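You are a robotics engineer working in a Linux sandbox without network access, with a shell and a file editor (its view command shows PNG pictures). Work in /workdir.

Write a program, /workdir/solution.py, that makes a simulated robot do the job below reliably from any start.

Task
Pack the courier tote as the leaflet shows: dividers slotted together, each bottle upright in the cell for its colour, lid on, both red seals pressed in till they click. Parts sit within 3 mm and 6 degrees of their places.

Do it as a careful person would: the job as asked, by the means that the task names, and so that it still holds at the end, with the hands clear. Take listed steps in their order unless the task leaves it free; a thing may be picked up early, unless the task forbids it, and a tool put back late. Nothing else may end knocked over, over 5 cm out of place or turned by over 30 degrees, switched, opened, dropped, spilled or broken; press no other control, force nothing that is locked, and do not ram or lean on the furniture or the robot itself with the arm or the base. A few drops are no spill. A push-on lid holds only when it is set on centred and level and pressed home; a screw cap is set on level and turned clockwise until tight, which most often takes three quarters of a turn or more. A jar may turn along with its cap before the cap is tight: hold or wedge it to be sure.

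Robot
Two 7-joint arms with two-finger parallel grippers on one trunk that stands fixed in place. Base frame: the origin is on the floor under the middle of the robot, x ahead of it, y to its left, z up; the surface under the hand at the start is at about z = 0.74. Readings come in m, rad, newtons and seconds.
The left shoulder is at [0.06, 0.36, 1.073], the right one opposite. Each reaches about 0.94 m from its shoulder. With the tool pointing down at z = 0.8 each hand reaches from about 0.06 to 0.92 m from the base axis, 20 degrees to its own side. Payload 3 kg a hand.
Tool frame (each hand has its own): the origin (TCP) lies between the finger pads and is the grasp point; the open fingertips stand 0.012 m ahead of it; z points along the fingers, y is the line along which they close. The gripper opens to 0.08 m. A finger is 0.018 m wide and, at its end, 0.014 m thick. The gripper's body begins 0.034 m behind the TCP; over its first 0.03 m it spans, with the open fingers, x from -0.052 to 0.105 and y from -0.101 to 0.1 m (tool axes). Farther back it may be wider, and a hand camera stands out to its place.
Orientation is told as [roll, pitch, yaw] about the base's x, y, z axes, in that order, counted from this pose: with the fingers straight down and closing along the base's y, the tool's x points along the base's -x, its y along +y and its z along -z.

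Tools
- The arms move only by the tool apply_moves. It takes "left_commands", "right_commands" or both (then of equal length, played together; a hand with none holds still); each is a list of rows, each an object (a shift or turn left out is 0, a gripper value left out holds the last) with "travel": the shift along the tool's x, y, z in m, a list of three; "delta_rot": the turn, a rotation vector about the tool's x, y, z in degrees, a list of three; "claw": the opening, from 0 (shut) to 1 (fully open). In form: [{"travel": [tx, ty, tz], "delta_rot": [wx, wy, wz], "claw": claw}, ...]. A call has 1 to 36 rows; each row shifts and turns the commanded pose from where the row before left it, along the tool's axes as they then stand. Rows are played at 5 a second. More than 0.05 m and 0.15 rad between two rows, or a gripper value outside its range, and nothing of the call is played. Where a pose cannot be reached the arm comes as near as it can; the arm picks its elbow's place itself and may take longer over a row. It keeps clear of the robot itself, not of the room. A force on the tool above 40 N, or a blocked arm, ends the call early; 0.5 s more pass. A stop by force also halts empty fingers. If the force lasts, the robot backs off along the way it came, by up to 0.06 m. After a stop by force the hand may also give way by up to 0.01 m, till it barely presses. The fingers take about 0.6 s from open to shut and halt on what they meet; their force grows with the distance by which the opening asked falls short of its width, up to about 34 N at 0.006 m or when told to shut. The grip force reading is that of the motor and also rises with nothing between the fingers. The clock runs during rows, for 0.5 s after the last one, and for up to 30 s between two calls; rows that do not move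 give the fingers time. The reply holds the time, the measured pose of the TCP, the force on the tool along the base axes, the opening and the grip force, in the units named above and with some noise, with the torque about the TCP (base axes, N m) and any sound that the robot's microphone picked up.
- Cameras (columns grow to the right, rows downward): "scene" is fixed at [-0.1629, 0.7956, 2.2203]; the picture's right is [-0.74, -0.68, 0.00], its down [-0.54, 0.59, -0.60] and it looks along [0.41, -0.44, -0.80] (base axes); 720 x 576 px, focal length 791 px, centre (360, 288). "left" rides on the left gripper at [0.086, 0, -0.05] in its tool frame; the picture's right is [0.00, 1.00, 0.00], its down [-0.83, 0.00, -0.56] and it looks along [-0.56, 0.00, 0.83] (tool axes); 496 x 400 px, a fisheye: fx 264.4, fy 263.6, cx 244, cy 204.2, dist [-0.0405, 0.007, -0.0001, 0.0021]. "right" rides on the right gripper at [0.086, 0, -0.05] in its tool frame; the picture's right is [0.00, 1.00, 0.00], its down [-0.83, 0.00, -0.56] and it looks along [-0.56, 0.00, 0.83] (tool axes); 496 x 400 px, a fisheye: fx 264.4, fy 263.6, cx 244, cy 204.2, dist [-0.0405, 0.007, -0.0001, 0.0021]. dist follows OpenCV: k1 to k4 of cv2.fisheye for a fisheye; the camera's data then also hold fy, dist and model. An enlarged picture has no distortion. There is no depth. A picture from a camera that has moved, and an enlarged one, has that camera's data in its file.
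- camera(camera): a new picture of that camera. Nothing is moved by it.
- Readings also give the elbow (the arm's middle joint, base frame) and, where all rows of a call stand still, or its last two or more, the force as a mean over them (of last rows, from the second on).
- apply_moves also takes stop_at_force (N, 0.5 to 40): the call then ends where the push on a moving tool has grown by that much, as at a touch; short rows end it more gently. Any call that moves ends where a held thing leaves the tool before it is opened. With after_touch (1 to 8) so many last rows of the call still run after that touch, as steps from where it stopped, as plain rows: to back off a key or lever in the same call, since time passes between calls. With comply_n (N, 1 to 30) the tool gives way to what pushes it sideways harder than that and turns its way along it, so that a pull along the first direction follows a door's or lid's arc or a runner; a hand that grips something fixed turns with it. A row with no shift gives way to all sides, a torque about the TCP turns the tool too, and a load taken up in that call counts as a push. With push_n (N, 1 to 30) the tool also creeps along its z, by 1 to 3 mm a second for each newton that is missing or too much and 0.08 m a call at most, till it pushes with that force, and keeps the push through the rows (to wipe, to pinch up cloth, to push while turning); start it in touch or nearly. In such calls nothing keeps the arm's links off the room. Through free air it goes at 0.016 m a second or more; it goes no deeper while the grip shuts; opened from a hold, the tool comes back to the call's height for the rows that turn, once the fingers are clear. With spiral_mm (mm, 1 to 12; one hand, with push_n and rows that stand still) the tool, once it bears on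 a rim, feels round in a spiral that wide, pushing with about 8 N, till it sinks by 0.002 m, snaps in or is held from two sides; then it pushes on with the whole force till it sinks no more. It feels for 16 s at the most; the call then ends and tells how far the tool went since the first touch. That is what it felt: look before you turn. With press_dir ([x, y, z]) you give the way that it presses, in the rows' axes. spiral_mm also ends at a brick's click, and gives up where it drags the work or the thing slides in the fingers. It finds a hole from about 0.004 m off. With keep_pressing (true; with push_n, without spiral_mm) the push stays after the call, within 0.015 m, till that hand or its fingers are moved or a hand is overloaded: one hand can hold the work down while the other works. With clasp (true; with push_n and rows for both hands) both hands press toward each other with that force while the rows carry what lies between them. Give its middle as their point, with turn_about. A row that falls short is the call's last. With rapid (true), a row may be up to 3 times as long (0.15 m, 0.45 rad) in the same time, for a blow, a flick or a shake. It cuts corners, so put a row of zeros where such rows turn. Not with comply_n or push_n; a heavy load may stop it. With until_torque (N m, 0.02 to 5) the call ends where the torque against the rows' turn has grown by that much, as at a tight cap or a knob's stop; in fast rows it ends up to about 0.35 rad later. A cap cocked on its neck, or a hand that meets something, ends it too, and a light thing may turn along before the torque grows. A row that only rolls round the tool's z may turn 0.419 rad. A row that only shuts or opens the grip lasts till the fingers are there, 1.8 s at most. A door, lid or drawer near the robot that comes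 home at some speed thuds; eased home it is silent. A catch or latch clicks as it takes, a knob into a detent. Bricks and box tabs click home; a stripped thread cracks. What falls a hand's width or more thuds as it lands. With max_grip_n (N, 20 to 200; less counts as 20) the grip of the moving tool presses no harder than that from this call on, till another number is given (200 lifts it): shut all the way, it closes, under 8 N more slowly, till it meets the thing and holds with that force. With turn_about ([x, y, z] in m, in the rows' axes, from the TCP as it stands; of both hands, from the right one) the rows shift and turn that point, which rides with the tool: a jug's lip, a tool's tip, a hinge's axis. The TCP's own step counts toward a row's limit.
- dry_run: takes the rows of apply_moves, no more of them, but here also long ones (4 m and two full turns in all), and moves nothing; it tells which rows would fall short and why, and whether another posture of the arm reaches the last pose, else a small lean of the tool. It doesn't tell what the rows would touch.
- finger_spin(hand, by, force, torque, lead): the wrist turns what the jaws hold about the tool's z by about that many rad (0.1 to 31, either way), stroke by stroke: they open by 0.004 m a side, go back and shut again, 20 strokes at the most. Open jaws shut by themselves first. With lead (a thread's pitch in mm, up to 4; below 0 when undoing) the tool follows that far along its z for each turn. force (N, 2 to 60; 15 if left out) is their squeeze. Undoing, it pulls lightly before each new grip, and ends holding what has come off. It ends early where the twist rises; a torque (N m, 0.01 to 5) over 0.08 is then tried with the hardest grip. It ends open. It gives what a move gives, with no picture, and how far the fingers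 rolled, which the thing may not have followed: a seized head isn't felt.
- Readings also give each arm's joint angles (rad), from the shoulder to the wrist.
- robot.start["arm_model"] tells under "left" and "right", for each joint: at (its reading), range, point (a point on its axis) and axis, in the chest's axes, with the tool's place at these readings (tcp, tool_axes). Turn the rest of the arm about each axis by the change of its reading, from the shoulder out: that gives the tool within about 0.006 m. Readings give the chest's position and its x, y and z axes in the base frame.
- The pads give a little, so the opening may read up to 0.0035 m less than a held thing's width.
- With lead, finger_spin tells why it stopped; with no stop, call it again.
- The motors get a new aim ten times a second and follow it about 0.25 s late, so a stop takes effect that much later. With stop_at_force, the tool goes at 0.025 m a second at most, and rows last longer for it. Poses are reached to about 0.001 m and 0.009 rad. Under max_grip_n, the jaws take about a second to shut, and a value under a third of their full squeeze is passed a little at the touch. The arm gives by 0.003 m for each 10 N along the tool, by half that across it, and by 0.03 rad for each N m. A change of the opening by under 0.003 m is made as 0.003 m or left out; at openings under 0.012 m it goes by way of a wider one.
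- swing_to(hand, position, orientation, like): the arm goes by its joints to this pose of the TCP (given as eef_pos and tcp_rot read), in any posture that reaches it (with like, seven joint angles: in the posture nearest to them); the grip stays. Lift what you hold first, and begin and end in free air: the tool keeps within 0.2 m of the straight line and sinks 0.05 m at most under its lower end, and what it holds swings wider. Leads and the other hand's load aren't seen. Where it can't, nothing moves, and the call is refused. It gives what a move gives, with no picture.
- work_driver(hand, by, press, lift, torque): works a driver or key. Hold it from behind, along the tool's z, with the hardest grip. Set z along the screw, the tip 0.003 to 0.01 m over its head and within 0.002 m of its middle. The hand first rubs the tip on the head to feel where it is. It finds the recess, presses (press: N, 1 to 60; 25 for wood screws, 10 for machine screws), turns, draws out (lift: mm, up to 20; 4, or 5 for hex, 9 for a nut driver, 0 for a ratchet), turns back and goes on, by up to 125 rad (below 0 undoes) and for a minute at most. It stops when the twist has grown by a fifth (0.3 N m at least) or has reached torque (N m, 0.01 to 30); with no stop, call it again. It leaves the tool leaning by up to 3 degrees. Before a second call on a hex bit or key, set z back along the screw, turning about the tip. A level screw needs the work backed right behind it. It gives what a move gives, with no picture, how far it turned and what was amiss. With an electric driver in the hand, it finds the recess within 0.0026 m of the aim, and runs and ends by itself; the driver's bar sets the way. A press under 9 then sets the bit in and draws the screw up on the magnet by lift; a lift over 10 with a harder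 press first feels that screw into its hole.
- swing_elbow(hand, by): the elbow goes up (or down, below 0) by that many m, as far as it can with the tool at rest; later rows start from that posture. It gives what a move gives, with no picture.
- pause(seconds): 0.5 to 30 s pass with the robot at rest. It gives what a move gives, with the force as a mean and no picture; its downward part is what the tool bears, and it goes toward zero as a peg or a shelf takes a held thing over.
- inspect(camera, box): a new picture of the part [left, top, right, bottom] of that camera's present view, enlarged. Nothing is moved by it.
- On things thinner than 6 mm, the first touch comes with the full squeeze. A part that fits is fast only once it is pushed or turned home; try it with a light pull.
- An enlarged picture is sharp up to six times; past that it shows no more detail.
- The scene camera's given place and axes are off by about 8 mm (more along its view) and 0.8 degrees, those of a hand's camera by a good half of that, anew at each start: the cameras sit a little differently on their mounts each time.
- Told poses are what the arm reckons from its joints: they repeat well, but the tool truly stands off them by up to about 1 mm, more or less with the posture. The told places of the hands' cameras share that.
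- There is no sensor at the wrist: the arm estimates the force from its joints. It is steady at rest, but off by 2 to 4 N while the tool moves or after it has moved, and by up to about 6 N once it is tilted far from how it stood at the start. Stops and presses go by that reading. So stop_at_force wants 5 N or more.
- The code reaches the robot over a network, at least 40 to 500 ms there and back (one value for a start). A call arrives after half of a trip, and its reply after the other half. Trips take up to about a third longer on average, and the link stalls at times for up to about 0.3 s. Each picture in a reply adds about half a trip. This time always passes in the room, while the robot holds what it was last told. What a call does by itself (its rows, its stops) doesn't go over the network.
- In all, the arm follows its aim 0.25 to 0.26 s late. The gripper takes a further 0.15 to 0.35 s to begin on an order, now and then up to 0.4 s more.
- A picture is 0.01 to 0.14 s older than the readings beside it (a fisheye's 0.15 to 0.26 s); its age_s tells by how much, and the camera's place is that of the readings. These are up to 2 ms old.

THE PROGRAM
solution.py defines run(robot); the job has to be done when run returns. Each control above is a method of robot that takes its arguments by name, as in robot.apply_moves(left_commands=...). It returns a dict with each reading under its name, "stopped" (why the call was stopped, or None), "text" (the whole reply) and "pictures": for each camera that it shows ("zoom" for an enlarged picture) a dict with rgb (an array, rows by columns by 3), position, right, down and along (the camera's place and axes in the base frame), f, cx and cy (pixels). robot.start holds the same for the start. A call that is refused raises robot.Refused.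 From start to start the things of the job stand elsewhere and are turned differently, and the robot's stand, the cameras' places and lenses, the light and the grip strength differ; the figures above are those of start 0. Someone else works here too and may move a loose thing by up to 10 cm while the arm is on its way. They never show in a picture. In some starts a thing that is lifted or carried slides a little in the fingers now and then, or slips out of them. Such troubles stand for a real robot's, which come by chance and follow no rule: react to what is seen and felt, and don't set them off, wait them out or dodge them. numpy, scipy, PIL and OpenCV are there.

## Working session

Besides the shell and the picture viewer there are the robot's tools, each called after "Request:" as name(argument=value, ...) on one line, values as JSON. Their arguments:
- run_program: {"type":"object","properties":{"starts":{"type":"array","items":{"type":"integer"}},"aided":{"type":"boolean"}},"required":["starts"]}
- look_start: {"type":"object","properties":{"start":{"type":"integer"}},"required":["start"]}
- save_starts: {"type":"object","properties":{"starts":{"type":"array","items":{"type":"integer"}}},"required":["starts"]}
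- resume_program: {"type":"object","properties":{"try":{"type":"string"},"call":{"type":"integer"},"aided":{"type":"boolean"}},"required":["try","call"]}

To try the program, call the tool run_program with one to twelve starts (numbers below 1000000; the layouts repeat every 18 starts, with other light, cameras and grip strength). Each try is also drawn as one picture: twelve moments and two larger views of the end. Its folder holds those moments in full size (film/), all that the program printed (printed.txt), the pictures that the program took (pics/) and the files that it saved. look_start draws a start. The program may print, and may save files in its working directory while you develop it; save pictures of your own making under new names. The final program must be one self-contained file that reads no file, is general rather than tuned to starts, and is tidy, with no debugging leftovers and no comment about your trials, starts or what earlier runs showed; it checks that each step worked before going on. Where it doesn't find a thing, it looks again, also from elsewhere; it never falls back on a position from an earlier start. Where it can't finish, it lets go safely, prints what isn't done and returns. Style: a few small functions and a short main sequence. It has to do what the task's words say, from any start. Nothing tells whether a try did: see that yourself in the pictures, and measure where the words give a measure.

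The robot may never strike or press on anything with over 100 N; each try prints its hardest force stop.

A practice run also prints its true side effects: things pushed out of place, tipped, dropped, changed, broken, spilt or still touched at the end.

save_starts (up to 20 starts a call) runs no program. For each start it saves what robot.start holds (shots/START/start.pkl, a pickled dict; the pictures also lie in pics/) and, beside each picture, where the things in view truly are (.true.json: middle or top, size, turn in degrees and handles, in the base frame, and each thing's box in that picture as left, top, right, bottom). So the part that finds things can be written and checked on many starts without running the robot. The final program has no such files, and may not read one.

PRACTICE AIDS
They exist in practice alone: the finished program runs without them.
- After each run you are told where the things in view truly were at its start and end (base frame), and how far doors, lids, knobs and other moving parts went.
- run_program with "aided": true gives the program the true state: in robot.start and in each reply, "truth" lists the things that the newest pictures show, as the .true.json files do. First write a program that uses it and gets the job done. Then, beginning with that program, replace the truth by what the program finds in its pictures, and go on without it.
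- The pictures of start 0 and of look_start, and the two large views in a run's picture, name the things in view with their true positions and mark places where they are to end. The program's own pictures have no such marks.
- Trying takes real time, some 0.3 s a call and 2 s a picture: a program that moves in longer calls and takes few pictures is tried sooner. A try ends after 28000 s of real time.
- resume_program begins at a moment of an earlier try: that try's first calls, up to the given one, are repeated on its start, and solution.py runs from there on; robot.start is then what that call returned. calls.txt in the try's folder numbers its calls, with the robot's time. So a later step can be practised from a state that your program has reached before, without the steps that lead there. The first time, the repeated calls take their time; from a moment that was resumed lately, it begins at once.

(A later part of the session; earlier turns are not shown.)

```bash
cd /workdir && for s in 1 7; do echo "== $s"; grep -v "joints\|stock\|measure #.* tote" runs/033_start$s/trace.txt | cut -c1-235 | awk '/##### drop/{p=1} p' | head -90; done
```

```text
== 1
 106.0 ##### drop long divider row 0 8
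 107.8   call 74 apply_moves stopped: None ['heard: thud']
 109.0 NOTE DROPPED
 143.7 ===== call 106 pack_divider (66, 0)
 174.4 sight #43 [600.0, 48.0, 780.0] 0.045 score 0.026 [551.4, 77.5, 887.0] yaw 126.3 tilt 79.3 z [787.3, 986.8] TRUE long divider [629.0, 176.0, 752.0] yaw -100.0 tilt 106 z [0.74, 0.764]
 209.2 sight #47 [600.0, 48.0, 780.0] 0.13 score 0.145 [628.4, 175.2, 751.6] yaw 80.2 tilt 104.2 z [740.2, 763.0] TRUE long divider [629.0, 176.0, 752.0] yaw -100.0 tilt 106 z [0.74, 0.764]
 253.8 sight #51 [628.0, 175.0, 752.0] 0.045 score 0.209 [629.2, 178.8, 753.5] yaw 79.8 tilt 106.3 z [740.3, 766.6] TRUE long divider [629.0, 176.0, 752.0] yaw -100.0 tilt 106 z [0.74, 0.764]
 253.8 plan left long divider score 2.94 [583.5, 219.3, 773.2] y-9.6 p0.0 r0.0 -> [583.5, 219.3, 773.2] y-9.6 p0.0 r0.0
 301.2 shoved [ 8.60211953e-05 -1.57767140e-04  3.00000000e-04] [-2.7, 1.4, -0.3]
 327.1 sight #55 [678.0, 170.0, 753.0] 0.045 score 0.215 [631.5, 178.6, 744.1] yaw 78.1 tilt 90.3 z [740.9, 747.2] TRUE long divider [631.0, 176.0, 741.0] yaw -101.0 tilt 90 z [0.74, 0.743]
 371.3 sight #59 [632.0, 179.0, 744.0] 0.045 score 0.214 [631.7, 178.5, 743.8] yaw 78.2 tilt 90.0 z [741.6, 746.1] TRUE long divider [631.0, 176.0, 741.0] yaw -101.0 tilt 90 z [0.74, 0.743]
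 416.8 pulled [-0.06128356 -0.05142301  0.        ] [-0.06076134 -0.05170959 -0.0002    ] 0.0028 [-1.8, 2.8, 1.3]
 418.2 NOTE the long divider is not yet back in the rack
 433.3 swung left [-0.044, -0.424, -0.55, 2.532, -0.262, 0.991, -0.407]
 468.4 ===== call 210 pack_divider (66, 0)
 509.1 sight #78 [632.0, 179.0, 744.0] 0.045 score 0.215 [631.8, 179.0, 742.7] yaw 78.5 tilt 91.3 z [739.6, 745.7] TRUE long divider [631.0, 176.0, 741.0] yaw -101.0 tilt 90 z [0.74, 0.743]
 509.1 plan left long divider score 1.56 [567.9, 126.0, 753.2] y-101.5 p0.0 r0.0 -> [567.9, 126.0, 753.2] y-101.5 p0.0 r0.0
 533.4 shoved [ 7.40334559e-05 -5.88845240e-04  2.00000000e-04] [-2.9, 1.1, 0.1]
 565.0 sight #82 [681.0, 169.0, 742.0] 0.045 score 0.205 [657.4, 180.5, 742.7] yaw -84.2 tilt 89.2 z [739.5, 745.9] TRUE long divider [657.0, 177.0, 741.0] yaw -85.0 tilt 90 z [0.74, 0.743]
 604.2 sight #86 [657.0, 180.0, 743.0] 0.045 score 0.202 [657.2, 180.3, 742.8] yaw -84.3 tilt 89.8 z [739.7, 745.8] TRUE long divider [657.0, 177.0, 741.0] yaw -85.0 tilt 90 z [0.74, 0.743]
 604.2 plan left long divider score 3.44 [659.9, 153.7, 756.0] y-84.3 p35.0 r0.0 -> [597.2, 219.8, 868.7] y-194.9 p-55.0 r0.0
 619.3 measure #87 rack [519.5, 240.4, 740.0] yaw -15.17 moved [0.0, -0.2, 0.0] -0.23 seen 0.99 
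 634.4 gripped #88 [659.4, 153.6, 755.9] y-84.2 p34.6 r0.1 w 58.6 expect [656.7, 180.2, 741.5] top 743.0 TRUE long divider [657.0, 177.0, 742.0] yaw -84.0 tilt 90 z [0.74, 0.743]
 645.7 brought #89 [597.7, 220.0, 918.8] y-194.8 p-55.6 r-0.4 w 58.6 expect [583.7, 223.9, 892.1] top 989.2 TRUE long divider [584.0, 223.0, 895.0] yaw -41.0 tilt 90 z [0.798, 0.993]
 652.9 lowered off [-0.9, -0.6, -0.1] [-0.34, -0.18, 0.52] F [-5.3, -0.9, -0.8]
 688.9 sight #93 [583.0, 223.0, 842.0] 0.045 score 0.137 [582.4, 222.8, 845.4] yaw -169.7 tilt 89.4 z [748.1, 942.8] TRUE long divider [582.0, 221.0, 842.0] yaw 163.0 tilt 90 z [0.745, 0.939]
 719.6 sight #97 [583.0, 223.0, 842.0] 0.13 score 0.117 [583.6, 224.7, 840.8] yaw 174.3 tilt 89.8 z [743.7, 937.9] TRUE long divider [582.0, 221.0, 842.0] yaw 163.0 tilt 90 z [0.745, 0.939]
 757.4 sight #101 [657.0, 180.0, 743.0] 0.045 score 0.062 [678.5, 203.5, 758.2] yaw 171.7 tilt 105.1 z [745.8, 770.5] TRUE long divider [582.0, 221.0, 842.0] yaw 163.0 tilt 90 z [0.745, 0.939]
 789.3 sight #105 [657.0, 180.0, 743.0] 0.13 score 0.082 [530.0, 79.2, 744.5] yaw 178.9 tilt 90.0 z [738.7, 750.4] TRUE long divider [582.0, 221.0, 842.0] yaw 163.0 tilt 90 z [0.745, 0.939]
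 826.9 sight #109 [530.0, 79.0, 745.0] 0.045 score 0.069 [529.7, 78.6, 740.4] yaw 2.0 tilt 89.5 z [738.6, 742.1] TRUE long divider [582.0, 221.0, 842.0] yaw 163.0 tilt 90 z [0.745, 0.939]
 866.4 sight #113 [548.0, -89.0, 804.0] 0.045 score 0.072 [598.1, -49.3, 991.0] yaw 177.5 tilt 89.7 z [942.1, 1039.9] TRUE long divider [582.0, 221.0, 842.0] yaw 163.0 tilt 90 z [0.745, 0.939]
 903.0 sight #117 [548.0, -89.0, 804.0] 0.13 score 0.077 [423.5, -210.7, 857.5] yaw -179.5 tilt 89.9 z [761.9, 953.0] TRUE long divider [582.0, 221.0, 842.0] yaw 163.0 tilt 90 z [0.745, 0.939]
 949.8 sight #121 [565.0, 67.0, 790.0] 0.045 score 0.072 [530.1, 118.4, 742.3] yaw 178.5 tilt 91.5 z [738.8, 745.8] TRUE long divider [582.0, 221.0, 842.0] yaw 163.0 tilt 90 z [0.745, 0.939]
 986.6 sight #125 [565.0, 67.0, 790.0] 0.13 score 0.062 [456.1, 76.0, 742.4] yaw 178.1 tilt 90.0 z [738.6, 746.3] TRUE long divider [582.0, 221.0, 842.0] yaw 163.0 tilt 90 z [0.745, 0.939]
1033.0 sight #129 [583.0, 223.0, 775.0] 0.045 score 0.129 [581.6, 222.0, 842.2] yaw 156.7 tilt 90.0 z [745.1, 939.2] TRUE long divider [582.0, 221.0, 842.0] yaw 163.0 tilt 90 z [0.745, 0.939]
1070.9 sight #133 [582.0, 222.0, 842.0] 0.045 score 0.149 [581.3, 221.2, 842.0] yaw -126.5 tilt 88.9 z [744.4, 939.6] TRUE long divider [582.0, 221.0, 842.0] yaw 163.0 tilt 90 z [0.745, 0.939]
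1108.4 sight #137 [583.0, 223.0, 775.0] 0.13 score 0.115 [582.1, 222.5, 843.4] yaw 98.7 tilt 90.2 z [746.3, 940.5] TRUE long divider [582.0, 221.0, 842.0] yaw 163.0 tilt 90 z [0.745, 0.939]
1154.0 sight #141 [582.0, 222.0, 843.0] 0.045 score 0.153 [582.2, 222.8, 844.8] yaw -162.4 tilt 89.5 z [747.6, 942.1] TRUE long divider [582.0, 221.0, 842.0] yaw 163.0 tilt 90 z [0.745, 0.939]
1154.0 plan left long divider score 3.96 [577.9, 201.9, 934.0] y-106.0 p59.5 r-1.5 -> [606.5, 309.0, 797.0] y-105.2 p-30.0 r0.0
1173.7 swung left [-0.042, -0.424, -0.553, 2.532, -0.26, 0.991, -0.408]
1179.4 measure #142 rack [519.6, 240.4, 740.0] yaw -15.11 moved [0.1, 0.0, 0.0] 0.06 seen 0.79 
1193.4 gripped #143 [577.1, 201.9, 934.0] y-106.3 p59.5 r-1.3 w 2.4 expect [581.7, 222.9, 844.8] top 942.1 TRUE long divider [582.0, 221.0, 842.0] yaw -17.0 tilt 90 z [0.745, 0.939]
1202.9 brought #144 [606.3, 307.6, 846.6] y-104.8 p-30.1 r0.1 w 2.4 expect [583.7, 221.5, 824.4] top 854.5 TRUE long divider [583.0, 218.0, 826.0] yaw 75.0 tilt 0 z [0.796, 0.857]
1209.2   call 452 apply_moves stopped: stopped in row 6 (left hand): the force on the tool changed by as much as was asked; the commanded pose now li []
1209.2 lowered off [0.4, -0.3, 12.9] [0.2, -0.32, 0.0] F [-2.5, 1.7, 2.3]
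1214.2   call 455 apply_moves stopped: stopped in row 5 (left hand): the force on the tool changed by as much as was asked; the commanded pose now li []
1214.2 lowered off [0.5, 0.1, 12.5] [-0.08, -0.26, 0.0] F [-3.6, 0.9, 1.8]
1219.4   call 458 apply_moves stopped: stopped in row 6 (left hand): the force on the tool changed by as much as was asked; the commanded pose now li []
1219.4 lowered off [1.0, -0.1, 12.3] [-0.08, -0.49, -0.11] F [-3.1, 0.8, 0.8]
1228.2 lowered off [-0.7, -0.2, 0.7] [0.14, 0.14, 0.29] F [-4.3, 1.0, 0.9]
1259.0 sight #148 [583.0, 226.0, 775.0] 0.045 score 0.141 [583.0, 224.1, 775.1] yaw -104.9 tilt 1.4 z [742.8, 807.4] TRUE long divider [583.0, 222.0, 775.0] yaw 75.0 tilt 0 z [0.745, 0.805]
1295.8 sight #152 [583.0, 226.0, 775.0] 0.13 score 0.138 [582.8, 224.1, 775.4] yaw -105.1 tilt 1.1 z [743.5, 807.3] TRUE long divider [583.0, 222.0, 775.0] yaw 75.0 tilt 0 z [0.745, 0.805]
1339.4 sight #156 [582.0, 223.0, 845.0] 0.045 score 0.144 [582.5, 223.2, 774.8] yaw 74.8 tilt 179.7 z [744.4, 805.3] TRUE long divider [583.0, 222.0, 775.0] yaw 75.0 tilt 0 z [0.745, 0.805]
1374.3 sight #160 [583.0, 223.0, 775.0] 0.045 score 0.145 [583.1, 224.6, 775.1] yaw 75.1 tilt 0.9 z [743.6, 806.5] TRUE long divider [583.0, 222.0, 775.0] yaw 75.0 tilt 0 z [0.745, 0.805]
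1409.4 sight #164 [582.0, 223.0, 845.0] 0.13 score 0.115 [583.8, 222.8, 778.3] yaw -105.7 tilt 0.3 z [748.2, 808.4] TRUE long divider [583.0, 222.0, 775.0] yaw 75.0 tilt 0 z [0.745, 0.805]
1455.9 sight #168 [584.0, 223.0, 778.0] 0.045 score 0.154 [583.0, 224.0, 775.1] yaw -105.0 tilt 0.2 z [744.9, 805.3] TRUE long divider [583.0, 222.0, 775.0] yaw 75.0 tilt 0 z [0.745, 0.805]
1455.9 plan left long divider score 4.33 [583.5, 223.9, 802.0] y-105.1 p0.0 r0.0 -> [547.8, -89.5, 809.0] y-76.5 p0.0 r0.0
1469.5 measure #169 rack [519.0, 240.4, 740.0] yaw -15.21 moved [-0.6, 0.0, 0.0] -0.10 seen 1.00 
1480.4 gripped #170 [583.0, 223.3, 802.7] y-105.3 p0.0 r0.1 w 2.5 expect [583.2, 223.7, 775.0] top 805.0 TRUE long divider [583.0, 222.0, 775.0] yaw 75.0 tilt 0 z [0.745, 0.805]
1488.6 brought #172 [549.6, -89.4, 934.7] y-76.6 p-0.1 r0.1 w 2.5 expect [549.6, -89.0, 907.0] top 937.2 TRUE long divider [550.0, -91.0, 907.0] yaw 103.0 tilt 0 z [0.877, 0.937]
1500.6 lowered off [-0.1, -0.7, 0.3] [-0.15, 0.17, -0.4] F [-4.3, -0.4, 0.9]
1515.5   call 563 apply_moves stopped: stopped in row 17 (left hand): the force on the tool changed by as much as was asked; the commanded pose now l []
1515.5 pressed off [1.2, -0.7, -0.2] [-0.26, -0.17, -0.06] F [-3.6, 0.4, 1.7]
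1515.5 ##### packed 66
1515.5 ===== call 563 pack_divider (22, -50)
1515.5 plan left short divider score 4.24 [540.2, 234.6, 802.0] y-105.2 p0.0 r0.0 -> [560.1, -138.7, 818.0] y-166.6 p0.0 r0.0
1520.6 measure #173 rack [519.3, 240.2, 740.0] yaw -15.23 moved [0.3, -0.2, 0.0] -0.02 seen 1.00 
1531.0 gripped #174 [540.7, 234.8, 802.0] y-105.3 p0.4 r-0.1 w 2.6 expect [540.6, 234.4, 775.0] top 805.0 TRUE short divider [541.0, 233.0, 775.0] yaw -105.0 tilt 0 z [0.745, 0.805]
1533.2 ##### drop short divider row 1 4
1536.3 NOTE DROPPED
1607.7 ===== call 630 pack_divider (22, -50)
1650.6 sight #202 [541.0, 235.0, 780.0] 0.045 score 0.251 [541.3, 236.9, 786.5] yaw -105.0 tilt 1.1 z [756.1, 816.8] TRUE short divider [541.0, 236.0, 775.0] yaw -105.0 tilt 0 z [0.745, 0.805]
1650.6 plan left short divider score 4.38 [541.8, 236.9, 813.4] y-105.0 p-0.4 r-1.1 -> [582.5, 223.1, 802.0] y-105.2 p0.0 r0.0
1662.6 measure #203 rack [519.5, 240.2, 740.0] yaw -15.28 moved [0.7, -0.2, 0.0] -0.07 seen 0.97 
1675.2 gripped #204 [542.1, 236.8, 814.0] y-105.0 p-0.5 r-1.1 w 2.2 expect [541.5, 236.8, 786.4] top 816.8 TRUE short divider [541.0, 236.0, 775.0] yaw -105.0 tilt 1 z [0.745, 0.805]
1682.5 brought #205 [583.0, 222.7, 852.7] y-105.0 p0.1 r0.1 w 2.2 expect [583.1, 222.8, 825.1] top 855.3 TRUE short divider [583.0, 221.0, 814.0] yaw -105.0 tilt 1 z [0.783, 0.844]
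1688.5   call 662 apply_moves stopped: stopped in row 6 (left hand): the force on the tool changed by as much as was asked; the commanded pose now li []
1688.5 lowered off [1.2, 0.7, 11.4] [-0.08, -0.09, 0.0] F [-3.8, 0.7, 2.6]
1693.6   call 665 apply_moves stopped: stopped in row 6 (left hand): the force on the tool changed by as much as was asked; the commanded pose now li []
1693.6 lowered off [0.5, 0.3, 11.2] [0.09, -0.03, -0.11] F [-2.6, 0.5, 2.1]
1699.0   call 668 apply_moves stopped: stopped in row 6 (left hand): the force on the tool changed by as much as was asked; the commanded pose now li []
1699.0 lowered off [0.6, 0.0, 11.3] [0.2, 0.08, -0.06] F [-4.2, 0.8, 0.9]
1704.2   call 671 apply_moves stopped: stopped in row 6 (left hand): the force on the tool changed by as much as was asked; the commanded pose now li []
1704.2 lowered off [0.5, -0.5, 11.5] [0.09, -0.09, 0.11] F [-3.8, 0.1, 1.0]
1709.6   call 674 apply_moves stopped: stopped in row 6 (left hand): the force on the tool changed by as much as was asked; the commanded pose now li []
1709.6 lowered off [0.1, -0.6, 11.3] [0.09, -0.09, 0.11] F [-2.6, 0.3, 1.2]
1709.6 NOTE the short divider did not go in
1716.9 brought #208 [541.6, 237.0, 863.6] y-104.9 p-0.4 r-1.2 w 2.2 expect [541.0, 237.0, 836.0] top 866.3 TRUE short divider [540.0, 236.0, 825.0] yaw -105.0 tilt 2 z [0.795, 0.855]
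1721.0   call 683 apply_moves stopped: stopped in row 4 (left hand): the force on the tool changed by as much as was asked; the commanded pose now li []
1721.0 lowered off [0.3, 0.2, 14.7] [0.11, 0.23, 0.26] F [-3.9, 1.9, 1.8]
== 7
 327.2 ##### drop short divider row 7 15
 331.6 NOTE DROPPED
 517.1 ===== call 258 pack_divider (-66, 50)
 574.3 sight #85 [612.0, 88.0, 780.0] 0.045 score 0.105 [576.8, 140.7, 787.7] yaw 15.2 tilt 36.0 z [748.5, 827.0] TRUE short divider [496.0, 206.0, 758.0] yaw 129.0 tilt 104 z [0.74, 0.776]
 620.1 sight #89 [577.0, 141.0, 788.0] 0.045 score 0.150 [525.4, 169.7, 766.3] yaw -50.8 tilt 76.1 z [747.5, 785.1] TRUE short divider [496.0, 206.0, 758.0] yaw 129.0 tilt 104 z [0.74, 0.776]
 666.0 sight #93 [612.0, 88.0, 780.0] 0.13 score 0.154 [497.1, 205.1, 758.2] yaw 128.9 tilt 102.5 z [741.3, 775.0] TRUE short divider [496.0, 206.0, 758.0] yaw 129.0 tilt 104 z [0.74, 0.776]
 714.9 sight #97 [497.0, 205.0, 758.0] 0.045 score 0.223 [496.9, 205.2, 758.0] yaw 128.6 tilt 103.8 z [741.7, 774.3] TRUE short divider [496.0, 206.0, 758.0] yaw 129.0 tilt 104 z [0.74, 0.776]
 714.9 plan right short divider score 2.91 [551.2, 160.5, 781.1] y128.6 p15.0 r0.0 -> [551.2, 160.5, 781.1] y128.6 p15.0 r0.0
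 751.9 shoved [ 0.00097706  0.00067483 -0.00102048] [0.1, -1.8, -1.9]
 781.5 sight #101 [428.0, 291.0, 758.0] 0.045 score 0.121 [434.0, 267.9, 740.6] yaw -46.7 tilt 89.5 z [738.7, 742.5] TRUE short divider [467.0, 231.0, 741.0] yaw 133.0 tilt 90 z [0.74, 0.743]
 823.1 sight #105 [434.0, 268.0, 741.0] 0.045 score 0.218 [466.7, 232.4, 742.0] yaw -46.8 tilt 89.1 z [739.6, 744.4] TRUE short divider [467.0, 231.0, 741.0] yaw 133.0 tilt 90 z [0.74, 0.743]
 823.1 plan right short divider score 3.27 [448.4, 251.8, 756.0] y133.2 p35.0 r0.0 -> [576.1, 273.5, 818.7] y1.1 p-55.0 r0.0
 836.5 measure #106 rack [610.1, 281.4, 740.0] yaw -2.56 moved [-2.5, 7.1, 0.0] -3.70 seen 0.96 
 851.4 gripped #107 [448.4, 251.8, 755.8] y133.1 p34.9 r0.1 w 58.8 expect [466.5, 232.4, 741.5] top 743.0 TRUE short divider [468.0, 231.0, 742.0] yaw 133.0 tilt 90 z [0.74, 0.743]
 863.2 brought #108 [573.6, 283.1, 868.6] y-2.5 p-55.2 r0.1 w 58.8 expect [587.9, 282.5, 842.0] top 889.1 TRUE short divider [588.0, 282.0, 841.0] yaw -124.0 tilt 90 z [0.793, 0.888]
 870.8 lowered off [0.3, 0.6, 1.5] [0.27, -0.18, -0.23] F [-1.2, -0.9, 3.4]
 905.8 sight #112 [588.0, 282.0, 792.0] 0.045 score 0.267 [590.7, 282.4, 792.4] yaw 166.6 tilt 89.5 z [745.1, 839.7] TRUE short divider [590.0, 282.0, 792.0] yaw -2.0 tilt 90 z [0.745, 0.839]
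 905.8 plan left short divider score 4.21 [593.4, 303.9, 831.6] y-88.0 p-59.4 r-5.1 -> [674.3, 239.4, 797.0] y-92.6 p30.0 r0.0
 929.7 swung left [-0.038, -0.422, -0.552, 2.529, -0.262, 0.995, -0.408]
 934.8 measure #113 rack [611.8, 279.3, 740.0] yaw -2.24 moved [1.7, -2.0, 0.0] 0.32 seen 0.99 
 949.4 gripped #114 [593.5, 303.8, 832.1] y-88.6 p-59.2 r-4.4 w 2.7 expect [591.0, 282.3, 792.4] top 839.7 TRUE short divider [591.0, 282.0, 792.0] yaw -3.0 tilt 90 z [0.745, 0.839]
 959.2 brought #115 [676.7, 237.6, 847.4] y-92.3 p30.2 r-0.2 w 2.7 expect [678.1, 277.1, 825.5] top 855.5 TRUE short divider [678.0, 277.0, 826.0] yaw -92.0 tilt 0 z [0.795, 0.856]
 965.1   call 393 apply_moves stopped: stopped in row 4 (left hand): the force on the tool changed by as much as was asked; the commanded pose now li []
 965.1 lowered off [0.8, -0.6, 14.6] [0.11, 0.24, 0.0] F [1.5, 0.4, 0.4]
 970.4   call 396 apply_moves stopped: stopped in row 4 (left hand): the force on the tool changed by as much as was asked; the commanded pose now li []
 970.4 lowered off [0.7, -1.0, 15.0] [-0.07, -0.05, -0.4] F [2.1, 0.3, 0.9]
 975.4   call 399 apply_moves stopped: stopped in row 4 (left hand): the force on the tool changed by as much as was asked; the commanded pose now li []
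 975.4 lowered off [-0.2, 0.5, 14.9] [-0.24, 0.07, 0.17] F [1.8, 0.8, -0.4]
 980.4   call 402 apply_moves stopped: stopped in row 4 (left hand): the force on the tool changed by as much as was asked; the commanded pose now li []
 980.4 lowered off [0.5, -0.6, 14.5] [0.05, 0.12, -0.4] F [3.0, 0.2, 0.9]
 985.3   call 405 apply_moves stopped: stopped in row 4 (left hand): the force on the tool changed by as much as was asked; the commanded pose now li []
 985.3 lowered off [0.2, -0.3, 14.8] [-0.07, -0.05, 0.4] F [2.5, 0.1, 1.5]
 985.3 NOTE the short divider did not go in
 995.3 brought #118 [593.8, 303.8, 882.8] y-87.8 p-59.1 r-5.6 w 2.7 expect [590.9, 282.4, 843.1] top 890.4 TRUE short divider [591.0, 282.0, 843.0] yaw -11.0 tilt 90 z [0.795, 0.89]
1001.8 lowered off [0.0, 0.7, 0.1] [0.01, -0.32, 0.03] F [2.4, 1.2, 3.2]
1078.9 ===== call 468 pack_divider (-66, 50)
1129.6 sight #146 [591.0, 282.0, 792.0] 0.045 score 0.268 [591.0, 282.6, 793.1] yaw -167.8 tilt 90.8 z [745.7, 840.5] TRUE short divider [591.0, 283.0, 792.0] yaw -2.0 tilt 90 z [0.745, 0.839]
1129.6 plan left short divider score 4.21 [594.1, 305.1, 831.7] y-86.7 p-60.7 r-6.5 -> [631.6, 239.5, 797.0] y-92.4 p30.0 r0.0
1142.7 measure #147 rack [611.8, 279.3, 740.0] yaw -2.32 moved [0.6, -0.0, 0.0] 0.03 seen 1.00 
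1157.9 gripped #148 [594.4, 305.3, 831.3] y-87.1 p-60.8 r-6.3 w 2.7 expect [591.3, 282.6, 793.1] top 840.5 TRUE short divider [591.0, 283.0, 792.0] yaw -2.0 tilt 90 z [0.745, 0.839]
1167.8 brought #149 [632.8, 240.0, 847.0] y-92.4 p29.9 r0.2 w 2.7 expect [634.6, 278.5, 824.7] top 854.8 TRUE short divider [635.0, 279.0, 825.0] yaw -92.0 tilt 1 z [0.795, 0.856]
1173.8   call 500 apply_moves stopped: stopped in row 4 (left hand): the force on the tool changed by as much as was asked; the commanded pose now li []
1173.8 lowered off [0.7, 0.2, 15.0] [-0.16, 0.12, -0.29] F [1.8, 0.2, 1.0]
1179.0   call 503 apply_moves stopped: stopped in row 4 (left hand): the force on the tool changed by as much as was asked; the commanded pose now li []
1179.0 lowered off [-0.3, 0.2, 15.1] [0.02, 0.29, 0.17] F [1.6, -0.9, 0.7]
1184.0   call 506 apply_moves stopped: stopped in row 4 (left hand): the force on the tool changed by as much as was asked; the commanded pose now li []
1184.0 lowered off [0.1, -0.4, 15.1] [0.42, 0.12, 0.23] F [1.8, 0.1, 0.1]
1189.0   call 509 apply_moves stopped: stopped in row 4 (left hand): the force on the tool changed by as much as was asked; the commanded pose now li []
1189.0 lowered off [0.0, -0.2, 15.0] [0.42, 0.12, 0.23] F [2.9, 0.0, 1.3]
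1194.3   call 512 apply_moves stopped: stopped in row 3 (left hand): the force on the tool changed by as much as was asked; the commanded pose now li []
1194.3 lowered off [0.0, 0.1, 15.0] [-0.16, -0.22, -0.23] F [3.0, 0.4, 1.6]
1194.3 NOTE the short divider did not go in
1204.5 brought #152 [594.0, 304.9, 881.3] y-86.9 p-60.4 r-6.2 w 2.7 expect [591.0, 282.5, 842.9] top 890.2 TRUE short divider [591.0, 283.0, 842.0] yaw -9.0 tilt 90 z [0.795, 0.89]
1208.9   call 521 apply_moves stopped: stopped in row 4 (left hand): the force on the tool changed by as much as was asked; the commanded pose now li []
1208.9 lowered off [0.1, -0.0, 14.8] [0.24, -0.25, -0.29] F [1.9, 1.7, 0.0]
1235.1   call 536 SHORT right row 4 (row 4: joint 1 at its end (1 is at the shoulder); short by 0.016 m and 0.017 rad) [2.859, -1.154, -1.587, 1.354, -1.148, 1.653, 0.552]
1288.8 ===== call 576 pack_divider (-66, 50)
1339.1 sight #182 [591.0, 283.0, 793.0] 0.045 score 0.256 [586.7, 282.7, 793.0] yaw 3.2 tilt 89.6 z [745.8, 840.2] TRUE short divider [586.0, 283.0, 792.0] yaw 178.0 tilt 90 z [0.745, 0.839]
1339.1 plan left short divider score 4.21 [585.1, 304.6, 832.1] y3.2 p86.3 r-84.4 -> [677.7, 316.0, 797.0] y-92.3 p0.0 r0.0
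1358.3 measure #183 rack [611.9, 279.6, 740.0] yaw -2.27 moved [1.8, -0.1, 0.0] 0.07 seen 0.95 
1374.5 gripped #184 [584.9, 305.1, 832.4] y7.9 p86.5 r-79.8 w 2.7 expect [586.4, 282.8, 793.0] top 840.2 TRUE short divider [586.0, 283.0, 792.0] yaw 178.0 tilt 90 z [0.745, 0.839]
1379.4 NOTE row 2 steps farther than a row can; nothing moved
1387.2 brought #187 [585.3, 304.9, 882.4] y5.2 p86.1 r-82.5 w 2.7 expect [587.0, 282.5, 843.1] top 890.2 TRUE short divider [587.0, 283.0, 842.0] yaw 176.0 tilt 90 z [0.795, 0.889]
1391.6   call 612 apply_moves stopped: stopped in row 5 (left hand): the force on the tool changed by as much as was asked; the commanded pose now li []
1391.6 lowered off [-0.4, 1.0, 14.8] [0.25, -0.05, 0.14] F [2.6, -0.3, 0.8]
1404.6 swung left [-0.044, -0.422, -0.55, 2.531, -0.258, 0.991, -0.408]
1472.8 ===== call 666 pack_divider (-66, 50)
```

```bash
cd /workdir && dmesg 2>/dev/null | grep -i "oom\|killed" | tail -5; for s in 3 9; do echo "== $s"; grep -v "joints\|stock\|measure #.* tote" runs/033_start$s/trace.txt | cut -c1-225 | awk '/##### drop/{p=1} p' | head -46; done; for s in 0 2 4 5 6 8 13 16; do tail -n 1 runs/033_start$s/trace.txt | cut -c1-200; done
```

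```text
== 3
 154.6 ##### drop short divider row 0 11
 156.2   call 100 apply_moves stopped: None ['heard: thud']
 157.4 NOTE DROPPED
 218.6 ===== call 154 pack_divider (22, -50)
 263.7 sight #55 [758.0, 183.0, 780.0] 0.045 score 0.095 [782.8, 144.7, 776.8] yaw 93.2 tilt 10.2 z [741.5, 812.2] TRUE short divider [727.0, 287.0, 775.0] yaw -61.0 tilt 0 z [0.745, 0.805]
 313.0 sight #59 [783.0, 145.0, 777.0] 0.045 score 0.100 [781.1, 110.7, 772.0] yaw 94.2 tilt 163.6 z [742.0, 802.0] TRUE short divider [727.0, 287.0, 775.0] yaw -61.0 tilt 0 z [0.745, 0.805]
 349.8 sight #63 [758.0, 183.0, 780.0] 0.13 score 0.218 [814.1, 304.3, 766.0] yaw 122.7 tilt 91.4 z [761.1, 771.0] TRUE short divider [813.0, 304.0, 765.0] yaw -58.0 tilt 90 z [0.76, 0.771]
 406.0 sight #67 [814.0, 304.0, 766.0] 0.045 score 0.293 [813.7, 304.5, 765.6] yaw -57.8 tilt 89.9 z [760.1, 771.2] TRUE short divider [813.0, 304.0, 765.0] yaw -58.0 tilt 90 z [0.76, 0.771]
 406.0 plan left short divider score 1.50 [837.8, 238.2, 779.2] y32.2 p0.0 r0.0 -> [837.8, 238.2, 779.2] y32.2 p0.0 r0.0
 444.4 shoved [-1.03219506e-03 -8.37321978e-05  2.00000000e-04] [1.2, 1.1, -0.9]
 469.4 sight #71 [712.0, 465.0, 768.0] 0.045 score 0.086 [740.2, 445.7, 773.8] yaw -1.0 tilt 91.0 z [739.3, 808.2] TRUE short divider [766.0, 309.0, 775.0] yaw -61.0 tilt 0 z [0.745, 0.805]
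 509.5 sight #75 [740.0, 446.0, 774.0] 0.045 score 0.081 [733.5, 426.9, 762.5] yaw 0.4 tilt 89.9 z [738.9, 786.1] TRUE short divider [766.0, 309.0, 775.0] yaw -61.0 tilt 0 z [0.745, 0.805]
 552.7 sight #79 [712.0, 465.0, 768.0] 0.13 score 0.264 [804.5, 323.1, 760.7] yaw 119.8 tilt 89.0 z [758.6, 762.8] TRUE short divider [804.0, 322.0, 761.0] yaw -60.0 tilt 90 z [0.76, 0.763]
 601.6 sight #83 [804.0, 323.0, 761.0] 0.045 score 0.278 [804.5, 322.4, 761.8] yaw 120.1 tilt 90.0 z [760.0, 763.6] TRUE short divider [804.0, 322.0, 761.0] yaw -60.0 tilt 90 z [0.76, 0.763]
 601.6 plan left short divider score -1.46 [864.4, 277.4, 775.1] y-149.9 p15.0 r0.0 -> [864.4, 277.4, 775.1] y-149.9 p15.0 r0.0
 628.3 shoved [2.88898566e-04 4.06049578e-05 1.17951868e-03] [3.8, 0.6, 0.2]
 658.2 sight #87 [719.0, 469.0, 762.0] 0.045 score 0.114 [744.3, 434.3, 747.1] yaw -1.0 tilt 87.8 z [738.5, 755.8] TRUE short divider [744.0, 375.0, 757.0] yaw 0.0 tilt 106 z [0.74, 0.775]
 694.6 sight #91 [744.0, 434.0, 747.0] 0.045 score 0.239 [744.8, 375.2, 757.7] yaw 179.4 tilt 105.4 z [741.0, 774.4] TRUE short divider [744.0, 375.0, 757.0] yaw 0.0 tilt 106 z [0.74, 0.775]
 694.6 plan left short divider score -0.38 [789.0, 319.9, 781.1] y-3.1 p15.0 r-0.0 -> [789.0, 319.9, 781.1] y-3.1 p15.0 r-0.0
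 724.3 shoved [ 0.00039753 -0.000506    0.00017952] [1.6, -1.0, -0.6]
 748.1 sight #95 [751.0, 485.0, 758.0] 0.045 score 0.092 [722.5, 439.5, 756.8] yaw 6.6 tilt 111.1 z [742.6, 771.0] TRUE short divider [740.0, 383.0, 755.0] yaw 9.0 tilt 106 z [0.74, 0.77]
 780.1 sight #99 [723.0, 439.0, 757.0] 0.045 score 0.251 [740.9, 382.7, 754.7] yaw -171.0 tilt 105.7 z [740.1, 769.2] TRUE short divider [740.0, 383.0, 755.0] yaw 9.0 tilt 106 z [0.74, 0.77]
 780.1 plan left short divider score 2.81 [811.7, 380.1, 775.1] y-81.0 p-15.0 r0.0 -> [811.7, 380.1, 775.1] y-81.0 p-15.0 r0.0
 806.3 shoved [ 0.00031416 -0.00089937 -0.00072048] [1.5, 0.7, -1.2]
 832.2 sight #103 [553.0, 353.0, 755.0] 0.045 score 0.059 [574.4, 368.3, 797.5] yaw 103.2 tilt 32.8 z [747.4, 847.5] TRUE short divider [700.0, 387.0, 741.0] yaw 7.0 tilt 90 z [0.74, 0.743]
 863.5 sight #107 [553.0, 353.0, 755.0] 0.13 score 0.153 [698.3, 387.7, 742.5] yaw -172.7 tilt 89.4 z [738.9, 746.0] TRUE short divider [700.0, 387.0, 741.0] yaw 7.0 tilt 90 z [0.74, 0.743]
 905.5 sight #111 [698.0, 388.0, 742.0] 0.045 score 0.247 [700.4, 388.1, 742.6] yaw -172.2 tilt 91.8 z [739.7, 745.5] TRUE short divider [700.0, 387.0, 741.0] yaw 7.0 tilt 90 z [0.74, 0.743]
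 905.5 plan left short divider score 3.62 [768.6, 398.2, 755.1] y-82.2 p-15.0 r0.0 -> [768.6, 398.2, 755.1] y-82.2 p-15.0 r0.0
 931.7 shoved [0.00026191 0.00039442 0.00077952] [2.7, 0.8, -0.8]
 959.8 sight #115 [572.0, 371.0, 742.0] 0.045 score 0.270 [582.4, 363.1, 743.0] yaw -165.9 tilt 91.2 z [740.5, 745.5] TRUE short divider [582.0, 362.0, 741.0] yaw 15.0 tilt 90 z [0.74, 0.743]
 959.8 plan left short divider score 4.20 [649.3, 379.9, 753.2] y14.1 p0.0 r0.0 -> [649.3, 379.9, 753.2] y14.1 p0.0 r0.0
 985.3 shoved [2.01786902e-04 7.84054701e-05 3.00000000e-04] [2.8, 1.2, -0.4]
1011.5 sight #119 [534.0, 351.0, 742.0] 0.045 score 0.270 [546.1, 353.4, 742.2] yaw 13.9 tilt 90.6 z [739.8, 744.7] TRUE short divider [546.0, 353.0, 741.0] yaw 14.0 tilt 90 z [0.74, 0.743]
1011.5 plan left short divider score 4.26 [533.6, 403.9, 753.2] y-76.1 p0.0 r0.0 -> [533.6, 403.9, 753.2] y-76.1 p0.0 r0.0
1035.1 shoved [5.04242814e-05 2.52465836e-05 4.00000000e-04] [1.6, 2.8, -1.4]
1063.1 sight #123 [558.0, 305.0, 742.0] 0.045 score 0.256 [555.2, 316.7, 742.7] yaw 14.0 tilt 91.3 z [740.3, 745.1] TRUE short divider [555.0, 317.0, 741.0] yaw 14.0 tilt 90 z [0.74, 0.743]
1063.1 plan left short divider score 4.24 [622.1, 333.4, 753.2] y14.0 p0.0 r0.0 -> [622.1, 333.4, 753.2] y14.0 p0.0 r0.0
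1089.5 shoved [ 0.00029258 -0.00012661  0.0006    ] [2.8, 0.7, -0.3]
1089.5 NOTE the short divider is not yet back in the rack
1103.0 swung left [-0.038, -0.424, -0.555, 2.531, -0.26, 0.993, -0.408]
1143.1 swung right [-0.037, -0.422, -0.559, 2.529, -0.262, 0.995, -0.41]
1177.4 ===== call 469 pack_divider (22, -50)
1223.2 sight #153 [507.0, 305.0, 742.0] 0.045 score 0.262 [518.3, 308.3, 743.3] yaw -166.8 tilt 91.9 z [740.5, 746.0] TRUE short divider [518.0, 308.0, 741.0] yaw 14.0 tilt 90 z [0.74, 0.743]
1223.2 plan left short divider score 4.24 [585.5, 324.1, 753.2] y13.2 p0.0 r0.0 -> [585.5, 324.1, 753.2] y13.2 p0.0 r0.0
1248.8 shoved [ 3.14116484e-04 -8.94521710e-05  7.00000000e-04] [2.3, 1.2, -0.8]
1273.7 sight #157 [470.0, 297.0, 742.0] 0.045 score 0.259 [482.3, 299.6, 742.8] yaw 13.3 tilt 90.2 z [740.6, 745.1] TRUE short divider [482.0, 300.0, 741.0] yaw 13.0 tilt 90 z [0.74, 0.743]
== 9
 112.7 ##### drop long divider row 2 4
 114.4   call 73 apply_moves stopped: None ['heard: thud']
 115.6 NOTE DROPPED
 152.5 ===== call 107 pack_divider (66, 0)
 185.4 sight #45 [579.0, 343.0, 780.0] 0.045 score 0.174 [566.2, 325.8, 778.2] yaw -53.2 tilt 49.6 z [755.1, 801.4] TRUE long divider [565.0, 327.0, 779.0] yaw -53.0 tilt 50 z [0.758, 0.799]
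 185.4 plan left long divider score 3.68 [503.8, 428.3, 779.2] y-53.2 p0.0 r0.0 -> [503.8, 428.3, 779.2] y-53.2 p0.0 r0.0
 218.8 shoved [ 0.00100007  0.00065273 -0.0003    ] [1.2, 0.6, 2.0]
 244.3 sight #49 [656.0, 206.0, 778.0] 0.045 score 0.161 [647.3, 213.8, 767.8] yaw -56.5 tilt 61.0 z [738.8, 796.8] TRUE long divider [647.0, 216.0, 767.0] yaw -56.0 tilt 59 z [0.74, 0.794]
 260.2 pulled [-2.22044605e-17 -1.00000000e-01  0.00000000e+00] [-3.67490020e-05 -1.00271568e-01  7.00000000e-04] 0.0028 [-0.9, 0.1, 2.7]
 261.8 NOTE the long divider is not yet back in the rack
 310.4 ===== call 175 pack_divider (66, 0)
 355.7 sight #69 [647.0, 214.0, 768.0] 0.045 score 0.166 [648.5, 216.3, 759.1] yaw -58.8 tilt 79.4 z [738.7, 779.5] TRUE long divider [648.0, 218.0, 758.0] yaw -59.0 tilt 77 z [0.74, 0.777]
 355.7 NOTE the long divider is not yet back in the rack
 387.3 swung left [-0.042, -0.421, -0.553, 2.529, -0.257, 0.995, -0.412]
 422.1 ===== call 218 pack_divider (66, 0)
 463.0 sight #88 [648.0, 216.0, 759.0] 0.045 score 0.150 [646.3, 218.7, 757.4] yaw -58.9 tilt 76.9 z [740.4, 774.3] TRUE long divider [648.0, 218.0, 758.0] yaw -59.0 tilt 77 z [0.74, 0.777]
 463.0 NOTE the long divider is not yet back in the rack
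 522.4 ===== call 260 pack_divider (66, 0)
 242.2 sight #52 [538.0, 104.0, 775.0] 0.045 score 0.154 [538.1, 106.0, 775.5] yaw 124.6 tilt 0.4 z [745.0, 805.9] TRUE long divider [537.0, 106.0, 770.0] yaw -55.0 tilt 4 z [0.74, 0.8]
 249.3 joints left [-0.1, 0.7, 0.7, 1.5, -0.7, 0.9, -2.4]
 279.0 joints left [0.1, 0.2, 0.4, 2.1, -0.4, 1.0, -1.2]
 247.5 joints left [-0.2, 0.5, 0.6, 1.8, -0.5, 0.7, -2.7]
 257.0 joints left [-0.3, 0.6, 0.9, 1.9, -0.8, 0.8, -2.1]
 275.0 joints left [0.2, 0.5, 0.7, 1.6, -0.3, 1.2, 0.9]
 205.9 joints left [-1.0, 0.5, 1.1, 1.8, -0.5, 1.1, -2.2]
 221.7 joints left [0.4, 0.4, 0.1, 1.8, 0.3, 1.0, 1.3]
```

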